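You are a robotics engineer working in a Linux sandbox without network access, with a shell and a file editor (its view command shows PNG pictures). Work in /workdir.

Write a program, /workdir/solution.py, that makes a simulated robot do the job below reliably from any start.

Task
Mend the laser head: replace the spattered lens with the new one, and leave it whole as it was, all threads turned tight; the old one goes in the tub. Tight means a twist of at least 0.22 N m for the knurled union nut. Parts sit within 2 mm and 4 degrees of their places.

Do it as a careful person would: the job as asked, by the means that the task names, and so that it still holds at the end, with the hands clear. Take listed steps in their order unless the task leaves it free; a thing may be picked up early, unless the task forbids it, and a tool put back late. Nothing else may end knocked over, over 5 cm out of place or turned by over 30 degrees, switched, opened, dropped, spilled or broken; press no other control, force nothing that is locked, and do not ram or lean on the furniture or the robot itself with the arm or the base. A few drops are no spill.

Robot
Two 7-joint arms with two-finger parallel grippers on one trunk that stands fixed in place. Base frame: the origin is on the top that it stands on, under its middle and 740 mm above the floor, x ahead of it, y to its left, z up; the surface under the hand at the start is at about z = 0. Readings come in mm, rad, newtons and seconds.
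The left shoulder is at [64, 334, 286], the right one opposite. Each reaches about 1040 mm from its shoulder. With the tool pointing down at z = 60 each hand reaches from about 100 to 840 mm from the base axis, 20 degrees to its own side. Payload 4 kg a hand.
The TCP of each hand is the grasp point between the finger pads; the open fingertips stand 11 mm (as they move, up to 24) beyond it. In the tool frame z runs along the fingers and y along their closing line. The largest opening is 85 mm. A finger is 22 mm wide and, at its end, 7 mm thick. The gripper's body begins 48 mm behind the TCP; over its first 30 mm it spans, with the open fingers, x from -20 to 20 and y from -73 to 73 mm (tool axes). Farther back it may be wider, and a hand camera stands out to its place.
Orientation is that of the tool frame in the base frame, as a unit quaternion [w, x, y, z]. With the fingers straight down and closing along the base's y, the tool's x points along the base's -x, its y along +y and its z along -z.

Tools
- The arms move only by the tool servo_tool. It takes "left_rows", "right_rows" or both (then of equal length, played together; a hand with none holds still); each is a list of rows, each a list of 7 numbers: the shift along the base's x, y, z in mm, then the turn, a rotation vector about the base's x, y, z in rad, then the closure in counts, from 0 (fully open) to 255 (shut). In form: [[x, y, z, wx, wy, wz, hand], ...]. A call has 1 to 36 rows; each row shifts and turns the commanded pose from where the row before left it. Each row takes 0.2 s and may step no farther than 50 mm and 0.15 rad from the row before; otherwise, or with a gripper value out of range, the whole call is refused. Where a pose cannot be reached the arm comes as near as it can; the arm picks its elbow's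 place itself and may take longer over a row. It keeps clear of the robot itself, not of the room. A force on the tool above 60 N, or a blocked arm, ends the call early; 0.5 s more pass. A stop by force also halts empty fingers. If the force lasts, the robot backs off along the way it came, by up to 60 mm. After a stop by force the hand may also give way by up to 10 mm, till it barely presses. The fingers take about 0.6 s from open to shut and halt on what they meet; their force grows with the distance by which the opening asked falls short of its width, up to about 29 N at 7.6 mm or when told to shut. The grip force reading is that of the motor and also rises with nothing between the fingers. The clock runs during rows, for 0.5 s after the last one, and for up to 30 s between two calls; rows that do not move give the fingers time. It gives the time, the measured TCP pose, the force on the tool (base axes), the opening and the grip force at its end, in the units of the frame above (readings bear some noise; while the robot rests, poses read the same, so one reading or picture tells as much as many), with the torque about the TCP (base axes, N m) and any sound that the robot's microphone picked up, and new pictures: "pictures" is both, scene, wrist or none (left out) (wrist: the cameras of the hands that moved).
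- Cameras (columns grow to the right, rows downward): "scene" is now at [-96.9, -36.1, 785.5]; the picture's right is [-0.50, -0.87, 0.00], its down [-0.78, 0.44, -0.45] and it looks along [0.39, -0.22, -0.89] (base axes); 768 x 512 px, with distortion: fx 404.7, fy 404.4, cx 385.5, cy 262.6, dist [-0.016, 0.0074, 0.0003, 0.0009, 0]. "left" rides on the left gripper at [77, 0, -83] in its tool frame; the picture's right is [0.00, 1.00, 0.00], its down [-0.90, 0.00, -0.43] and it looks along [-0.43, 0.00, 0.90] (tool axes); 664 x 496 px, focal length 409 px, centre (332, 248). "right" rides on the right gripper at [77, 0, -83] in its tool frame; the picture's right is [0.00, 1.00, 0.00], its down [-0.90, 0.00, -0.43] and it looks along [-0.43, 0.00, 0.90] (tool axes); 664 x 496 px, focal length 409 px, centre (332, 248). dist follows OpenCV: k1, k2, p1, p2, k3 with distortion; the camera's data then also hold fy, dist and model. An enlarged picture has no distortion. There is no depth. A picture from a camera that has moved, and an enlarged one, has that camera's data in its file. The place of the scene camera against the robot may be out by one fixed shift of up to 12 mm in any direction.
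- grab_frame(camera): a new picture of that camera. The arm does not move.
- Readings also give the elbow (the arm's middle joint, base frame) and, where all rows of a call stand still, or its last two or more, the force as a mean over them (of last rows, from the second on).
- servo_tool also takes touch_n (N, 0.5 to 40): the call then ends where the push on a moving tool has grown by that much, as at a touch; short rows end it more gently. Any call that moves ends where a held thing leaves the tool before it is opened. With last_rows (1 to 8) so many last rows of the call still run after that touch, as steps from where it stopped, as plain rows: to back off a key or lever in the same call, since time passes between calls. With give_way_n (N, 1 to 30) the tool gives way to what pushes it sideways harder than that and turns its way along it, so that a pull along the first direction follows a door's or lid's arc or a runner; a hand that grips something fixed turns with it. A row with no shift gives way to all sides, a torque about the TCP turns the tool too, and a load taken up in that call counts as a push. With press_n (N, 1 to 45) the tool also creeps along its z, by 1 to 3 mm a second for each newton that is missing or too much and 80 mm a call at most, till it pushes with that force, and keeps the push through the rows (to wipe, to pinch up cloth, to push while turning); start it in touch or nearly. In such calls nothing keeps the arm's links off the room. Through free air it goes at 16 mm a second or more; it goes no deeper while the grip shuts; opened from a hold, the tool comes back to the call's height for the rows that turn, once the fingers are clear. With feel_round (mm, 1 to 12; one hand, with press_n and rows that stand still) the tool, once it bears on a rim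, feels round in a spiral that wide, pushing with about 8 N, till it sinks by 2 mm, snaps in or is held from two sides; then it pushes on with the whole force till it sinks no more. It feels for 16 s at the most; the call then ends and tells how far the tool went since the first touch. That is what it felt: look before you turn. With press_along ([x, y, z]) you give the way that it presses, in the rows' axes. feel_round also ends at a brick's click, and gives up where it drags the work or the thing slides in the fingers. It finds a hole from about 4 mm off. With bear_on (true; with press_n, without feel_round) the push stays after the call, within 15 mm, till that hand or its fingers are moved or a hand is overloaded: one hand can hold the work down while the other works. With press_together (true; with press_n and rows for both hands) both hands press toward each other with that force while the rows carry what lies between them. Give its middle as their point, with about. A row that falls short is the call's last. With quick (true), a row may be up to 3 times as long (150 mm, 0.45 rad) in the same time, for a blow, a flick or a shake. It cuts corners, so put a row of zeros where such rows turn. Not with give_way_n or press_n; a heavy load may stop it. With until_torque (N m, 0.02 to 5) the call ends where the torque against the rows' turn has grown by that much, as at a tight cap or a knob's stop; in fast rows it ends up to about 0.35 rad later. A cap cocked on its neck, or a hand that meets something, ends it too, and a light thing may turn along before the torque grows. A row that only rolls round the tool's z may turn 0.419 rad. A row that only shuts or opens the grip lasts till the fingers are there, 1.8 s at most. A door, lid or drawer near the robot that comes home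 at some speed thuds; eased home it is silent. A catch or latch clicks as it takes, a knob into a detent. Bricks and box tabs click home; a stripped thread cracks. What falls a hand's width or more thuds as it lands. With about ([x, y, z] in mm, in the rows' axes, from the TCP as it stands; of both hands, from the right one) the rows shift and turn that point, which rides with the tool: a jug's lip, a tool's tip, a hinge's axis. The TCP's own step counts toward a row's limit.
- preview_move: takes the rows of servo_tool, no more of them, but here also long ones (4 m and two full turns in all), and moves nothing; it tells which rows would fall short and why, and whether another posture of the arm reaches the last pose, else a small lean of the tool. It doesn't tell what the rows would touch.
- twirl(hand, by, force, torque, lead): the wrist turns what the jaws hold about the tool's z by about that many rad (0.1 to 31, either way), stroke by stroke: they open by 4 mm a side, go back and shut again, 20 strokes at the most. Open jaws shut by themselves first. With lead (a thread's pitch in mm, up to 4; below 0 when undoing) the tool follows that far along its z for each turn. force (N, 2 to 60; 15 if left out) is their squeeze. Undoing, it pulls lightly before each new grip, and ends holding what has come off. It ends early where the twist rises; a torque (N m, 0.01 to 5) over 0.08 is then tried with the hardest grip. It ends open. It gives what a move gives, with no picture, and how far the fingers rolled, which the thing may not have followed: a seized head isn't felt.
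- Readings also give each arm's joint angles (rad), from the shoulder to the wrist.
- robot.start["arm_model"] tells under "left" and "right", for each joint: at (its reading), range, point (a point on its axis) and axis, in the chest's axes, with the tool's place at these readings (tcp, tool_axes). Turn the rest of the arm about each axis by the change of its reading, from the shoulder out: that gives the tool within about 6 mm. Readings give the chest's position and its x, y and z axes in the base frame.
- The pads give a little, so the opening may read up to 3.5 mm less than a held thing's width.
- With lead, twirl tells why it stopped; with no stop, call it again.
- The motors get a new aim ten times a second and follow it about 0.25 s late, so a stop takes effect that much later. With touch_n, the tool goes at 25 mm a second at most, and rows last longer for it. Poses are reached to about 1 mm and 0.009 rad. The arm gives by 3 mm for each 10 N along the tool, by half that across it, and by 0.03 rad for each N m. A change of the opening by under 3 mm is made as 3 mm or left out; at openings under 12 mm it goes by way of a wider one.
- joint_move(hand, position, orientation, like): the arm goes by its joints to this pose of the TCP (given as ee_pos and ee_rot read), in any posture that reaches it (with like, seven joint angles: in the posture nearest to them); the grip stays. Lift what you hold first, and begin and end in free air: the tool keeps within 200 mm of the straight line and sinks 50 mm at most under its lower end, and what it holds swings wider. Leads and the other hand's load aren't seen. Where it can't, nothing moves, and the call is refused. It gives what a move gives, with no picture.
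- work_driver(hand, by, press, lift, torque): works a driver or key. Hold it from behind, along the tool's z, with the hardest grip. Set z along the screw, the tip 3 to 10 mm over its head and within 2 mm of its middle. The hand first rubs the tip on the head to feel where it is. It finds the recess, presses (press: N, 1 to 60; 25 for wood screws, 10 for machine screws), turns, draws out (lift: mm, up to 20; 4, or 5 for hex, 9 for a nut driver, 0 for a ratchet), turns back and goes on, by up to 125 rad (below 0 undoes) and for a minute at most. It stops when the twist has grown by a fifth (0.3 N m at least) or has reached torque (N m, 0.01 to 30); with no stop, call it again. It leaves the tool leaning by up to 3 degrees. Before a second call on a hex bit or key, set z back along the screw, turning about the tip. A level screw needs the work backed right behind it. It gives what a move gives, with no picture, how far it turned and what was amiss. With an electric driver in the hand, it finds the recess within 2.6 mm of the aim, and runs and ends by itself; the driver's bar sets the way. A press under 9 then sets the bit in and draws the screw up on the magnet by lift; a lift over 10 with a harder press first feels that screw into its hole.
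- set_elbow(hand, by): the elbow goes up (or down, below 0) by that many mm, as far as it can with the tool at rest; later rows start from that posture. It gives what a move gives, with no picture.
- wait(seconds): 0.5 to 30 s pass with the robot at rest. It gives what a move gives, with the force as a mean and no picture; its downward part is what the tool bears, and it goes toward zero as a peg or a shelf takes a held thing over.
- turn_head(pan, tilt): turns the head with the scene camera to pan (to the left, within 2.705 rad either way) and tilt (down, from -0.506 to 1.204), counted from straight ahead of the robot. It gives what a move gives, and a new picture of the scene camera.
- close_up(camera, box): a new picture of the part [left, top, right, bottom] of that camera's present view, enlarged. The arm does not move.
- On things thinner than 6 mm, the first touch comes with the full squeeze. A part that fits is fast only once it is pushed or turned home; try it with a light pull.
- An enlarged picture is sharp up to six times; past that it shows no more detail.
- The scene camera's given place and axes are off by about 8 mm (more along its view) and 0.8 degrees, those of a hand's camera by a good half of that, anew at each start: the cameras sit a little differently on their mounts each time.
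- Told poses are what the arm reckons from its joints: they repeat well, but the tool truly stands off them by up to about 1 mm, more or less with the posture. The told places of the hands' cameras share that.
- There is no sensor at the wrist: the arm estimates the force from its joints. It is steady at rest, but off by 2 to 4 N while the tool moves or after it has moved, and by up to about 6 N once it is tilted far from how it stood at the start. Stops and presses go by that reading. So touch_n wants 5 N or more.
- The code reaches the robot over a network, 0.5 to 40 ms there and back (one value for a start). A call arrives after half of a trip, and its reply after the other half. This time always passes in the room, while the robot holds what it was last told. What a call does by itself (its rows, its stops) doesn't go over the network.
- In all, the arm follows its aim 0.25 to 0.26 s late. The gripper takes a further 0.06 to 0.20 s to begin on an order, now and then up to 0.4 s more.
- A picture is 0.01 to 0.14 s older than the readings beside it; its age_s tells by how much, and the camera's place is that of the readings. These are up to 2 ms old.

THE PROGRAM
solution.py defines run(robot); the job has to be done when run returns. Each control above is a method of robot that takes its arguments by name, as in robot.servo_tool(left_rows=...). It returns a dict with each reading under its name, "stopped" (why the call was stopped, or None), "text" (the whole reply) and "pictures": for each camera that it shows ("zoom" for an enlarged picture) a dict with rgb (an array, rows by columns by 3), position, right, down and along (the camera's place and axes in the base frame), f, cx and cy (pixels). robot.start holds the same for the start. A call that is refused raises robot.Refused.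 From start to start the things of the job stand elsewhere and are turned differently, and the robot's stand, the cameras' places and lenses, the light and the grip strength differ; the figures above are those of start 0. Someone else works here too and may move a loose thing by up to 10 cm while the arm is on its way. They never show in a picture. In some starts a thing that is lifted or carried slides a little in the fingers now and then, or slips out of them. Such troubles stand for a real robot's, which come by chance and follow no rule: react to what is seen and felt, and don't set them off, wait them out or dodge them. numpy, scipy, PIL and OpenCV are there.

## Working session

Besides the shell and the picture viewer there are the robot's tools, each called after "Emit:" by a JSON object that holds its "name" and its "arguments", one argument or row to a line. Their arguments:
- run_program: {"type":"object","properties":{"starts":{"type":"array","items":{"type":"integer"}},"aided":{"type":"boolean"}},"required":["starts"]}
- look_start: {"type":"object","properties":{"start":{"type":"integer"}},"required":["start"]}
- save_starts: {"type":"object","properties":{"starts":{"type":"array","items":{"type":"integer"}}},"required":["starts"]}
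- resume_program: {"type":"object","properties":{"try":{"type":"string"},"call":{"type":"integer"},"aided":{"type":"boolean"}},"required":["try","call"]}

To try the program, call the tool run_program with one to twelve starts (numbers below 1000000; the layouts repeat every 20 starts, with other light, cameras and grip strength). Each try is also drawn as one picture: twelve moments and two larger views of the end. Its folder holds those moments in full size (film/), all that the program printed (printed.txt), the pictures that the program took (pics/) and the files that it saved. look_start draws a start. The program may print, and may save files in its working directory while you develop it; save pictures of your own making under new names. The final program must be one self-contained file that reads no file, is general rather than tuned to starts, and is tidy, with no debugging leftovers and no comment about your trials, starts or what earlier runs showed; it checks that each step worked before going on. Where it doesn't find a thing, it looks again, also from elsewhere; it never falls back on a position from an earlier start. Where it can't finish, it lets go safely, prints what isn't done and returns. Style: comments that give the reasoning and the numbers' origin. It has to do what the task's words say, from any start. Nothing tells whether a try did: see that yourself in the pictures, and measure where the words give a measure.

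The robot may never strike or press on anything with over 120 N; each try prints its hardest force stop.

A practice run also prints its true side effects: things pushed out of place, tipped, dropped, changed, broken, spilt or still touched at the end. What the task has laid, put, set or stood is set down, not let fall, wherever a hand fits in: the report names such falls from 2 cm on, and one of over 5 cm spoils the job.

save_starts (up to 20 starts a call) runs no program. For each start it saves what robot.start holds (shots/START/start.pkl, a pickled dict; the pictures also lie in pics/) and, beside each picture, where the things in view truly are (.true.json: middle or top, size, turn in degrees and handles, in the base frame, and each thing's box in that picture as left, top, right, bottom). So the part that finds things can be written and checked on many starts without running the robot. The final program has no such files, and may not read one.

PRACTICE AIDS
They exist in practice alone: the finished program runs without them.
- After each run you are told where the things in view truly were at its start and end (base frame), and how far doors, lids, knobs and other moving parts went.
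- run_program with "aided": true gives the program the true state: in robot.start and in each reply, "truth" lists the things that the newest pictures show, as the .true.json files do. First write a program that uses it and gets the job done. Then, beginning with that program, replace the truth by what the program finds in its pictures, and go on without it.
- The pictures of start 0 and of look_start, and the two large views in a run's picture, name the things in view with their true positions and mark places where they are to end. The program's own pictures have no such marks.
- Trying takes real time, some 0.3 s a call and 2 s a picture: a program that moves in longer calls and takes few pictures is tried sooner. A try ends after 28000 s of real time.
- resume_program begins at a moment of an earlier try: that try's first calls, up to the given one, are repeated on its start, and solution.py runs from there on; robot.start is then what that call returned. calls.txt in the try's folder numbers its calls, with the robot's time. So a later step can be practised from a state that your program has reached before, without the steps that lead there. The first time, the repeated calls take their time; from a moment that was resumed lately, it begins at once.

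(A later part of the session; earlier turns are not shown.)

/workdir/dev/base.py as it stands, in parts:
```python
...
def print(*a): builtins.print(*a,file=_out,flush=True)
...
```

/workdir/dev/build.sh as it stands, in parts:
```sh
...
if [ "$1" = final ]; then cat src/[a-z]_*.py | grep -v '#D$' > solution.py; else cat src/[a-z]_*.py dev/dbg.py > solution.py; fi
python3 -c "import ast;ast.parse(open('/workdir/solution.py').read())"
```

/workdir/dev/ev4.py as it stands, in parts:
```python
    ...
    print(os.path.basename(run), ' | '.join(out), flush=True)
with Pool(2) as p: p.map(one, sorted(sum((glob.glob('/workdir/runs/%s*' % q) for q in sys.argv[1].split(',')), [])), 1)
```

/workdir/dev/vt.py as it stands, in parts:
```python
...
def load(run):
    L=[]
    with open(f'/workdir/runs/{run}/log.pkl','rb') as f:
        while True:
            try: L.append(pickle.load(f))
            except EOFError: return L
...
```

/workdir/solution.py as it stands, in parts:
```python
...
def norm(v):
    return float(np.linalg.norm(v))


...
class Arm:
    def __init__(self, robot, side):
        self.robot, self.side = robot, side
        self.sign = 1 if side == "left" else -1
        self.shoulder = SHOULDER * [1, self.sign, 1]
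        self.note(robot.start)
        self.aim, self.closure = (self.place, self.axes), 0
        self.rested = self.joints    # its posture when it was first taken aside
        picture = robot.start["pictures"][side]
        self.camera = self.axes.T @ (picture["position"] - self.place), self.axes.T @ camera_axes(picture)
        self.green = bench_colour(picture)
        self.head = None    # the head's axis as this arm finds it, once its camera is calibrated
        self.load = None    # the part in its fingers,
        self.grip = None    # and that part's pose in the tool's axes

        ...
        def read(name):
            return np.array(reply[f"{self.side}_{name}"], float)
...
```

```bash
cd /workdir; cat > dev/sheet.py <<'EOF'
import cv2, numpy as np, json, glob, sys, importlib.util
sp=importlib.util.spec_from_file_location('s','/workdir/solution.py'); S=importlib.util.module_from_spec(sp); sp.loader.exec_module(S)
tiles=[]
for run in sorted(sum((glob.glob('runs/%s*'%p) for p in sys.argv[1:]),[])):
    Z=[(f,json.load(open(f[:-4]+'.json'))) for f in sorted(glob.glob(run+'/pics/*_zoom.png'),key=lambda f:int(f.split('/')[-1].split('_')[0]))]
    # pictures centred on the head's neck that show a blue ring there
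    def hit(j,z): p=np.array(j['position']); d=np.array(j['along'])+np.array(j['right'])*(332-j['cx'])/j['f']+np.array(j['down'])*(248-j['cy'])/j['f']; return p+d*(z-p[2])/d[2]
    head=np.mean([hit(j,147) for f,j in Z[:4]],axis=0)
    def blue(f): i=cv2.imread(f)[124:372,208:456].astype(int); return ((i[...,0]-i[...,2])>50).mean()
    L=[f for f,j in Z if np.linalg.norm((hit(j,106)-head)[:2])<18 and blue(f)>0.2]
    ims=[cv2.resize(cv2.imread(f)[:,84:580],(190,190)) for f in (L[-1],Z[-2][0])]
    t=np.hstack(ims); cv2.putText(t,run[-4:],(4,16),0,0.55,(0,255,255),2); tiles.append(t)
cv2.imwrite('/tmp/m.png',np.vstack([np.hstack(tiles[k:k+4]) for k in range(0,len(tiles),4)]))
EOF
python3 dev/sheet.py 068 069; rm -rf __pycache__; cmp solution.py /tmp/final_v12.py && echo final; grep -c slipped runs/06[89]*/printed.txt | grep -v ":0"
```

```text
final
runs/068_start1085/printed.txt:3
runs/068_start1086/printed.txt:1
runs/068_start1088/printed.txt:1
runs/068_start1089/printed.txt:2
runs/069_start1095/printed.txt:1
runs/069_start1099/printed.txt:1
```

View /tmp/m.png

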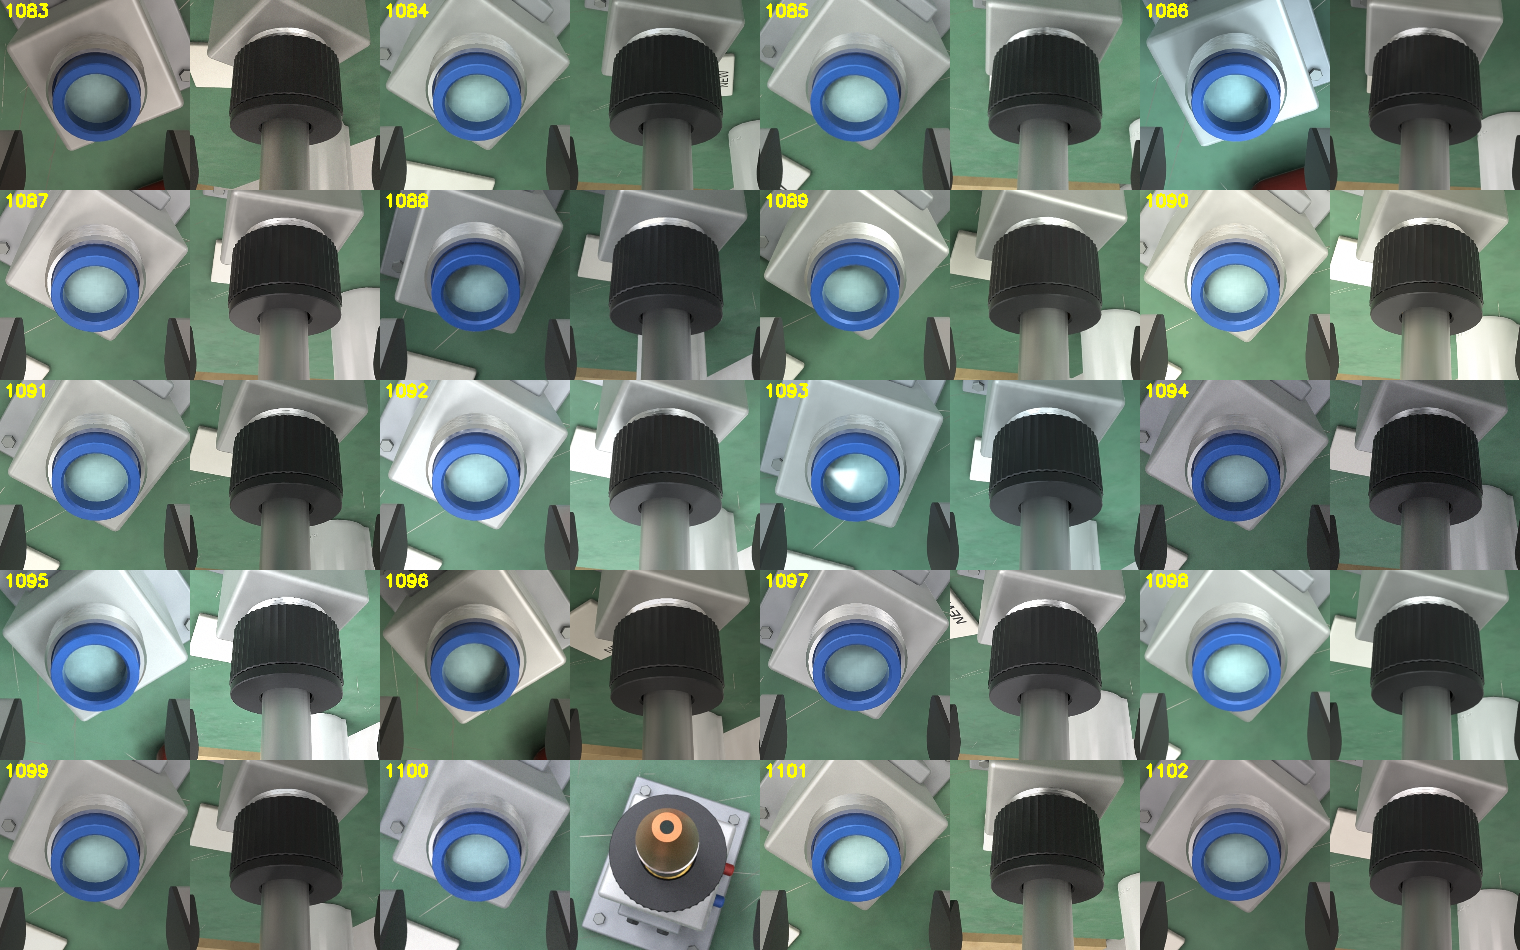

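```bash
cd /workdir && cmp solution.py /tmp/final_v12.py && echo identical; python3 -c "import ast;ast.parse(open('solution.py').read());print('parses')"; wc -l solution.py; grep -n "open(\|pickle\|truth\|imread\|imwrite" solution.py | head
```

```text
identical
parses
1805 solution.py
```

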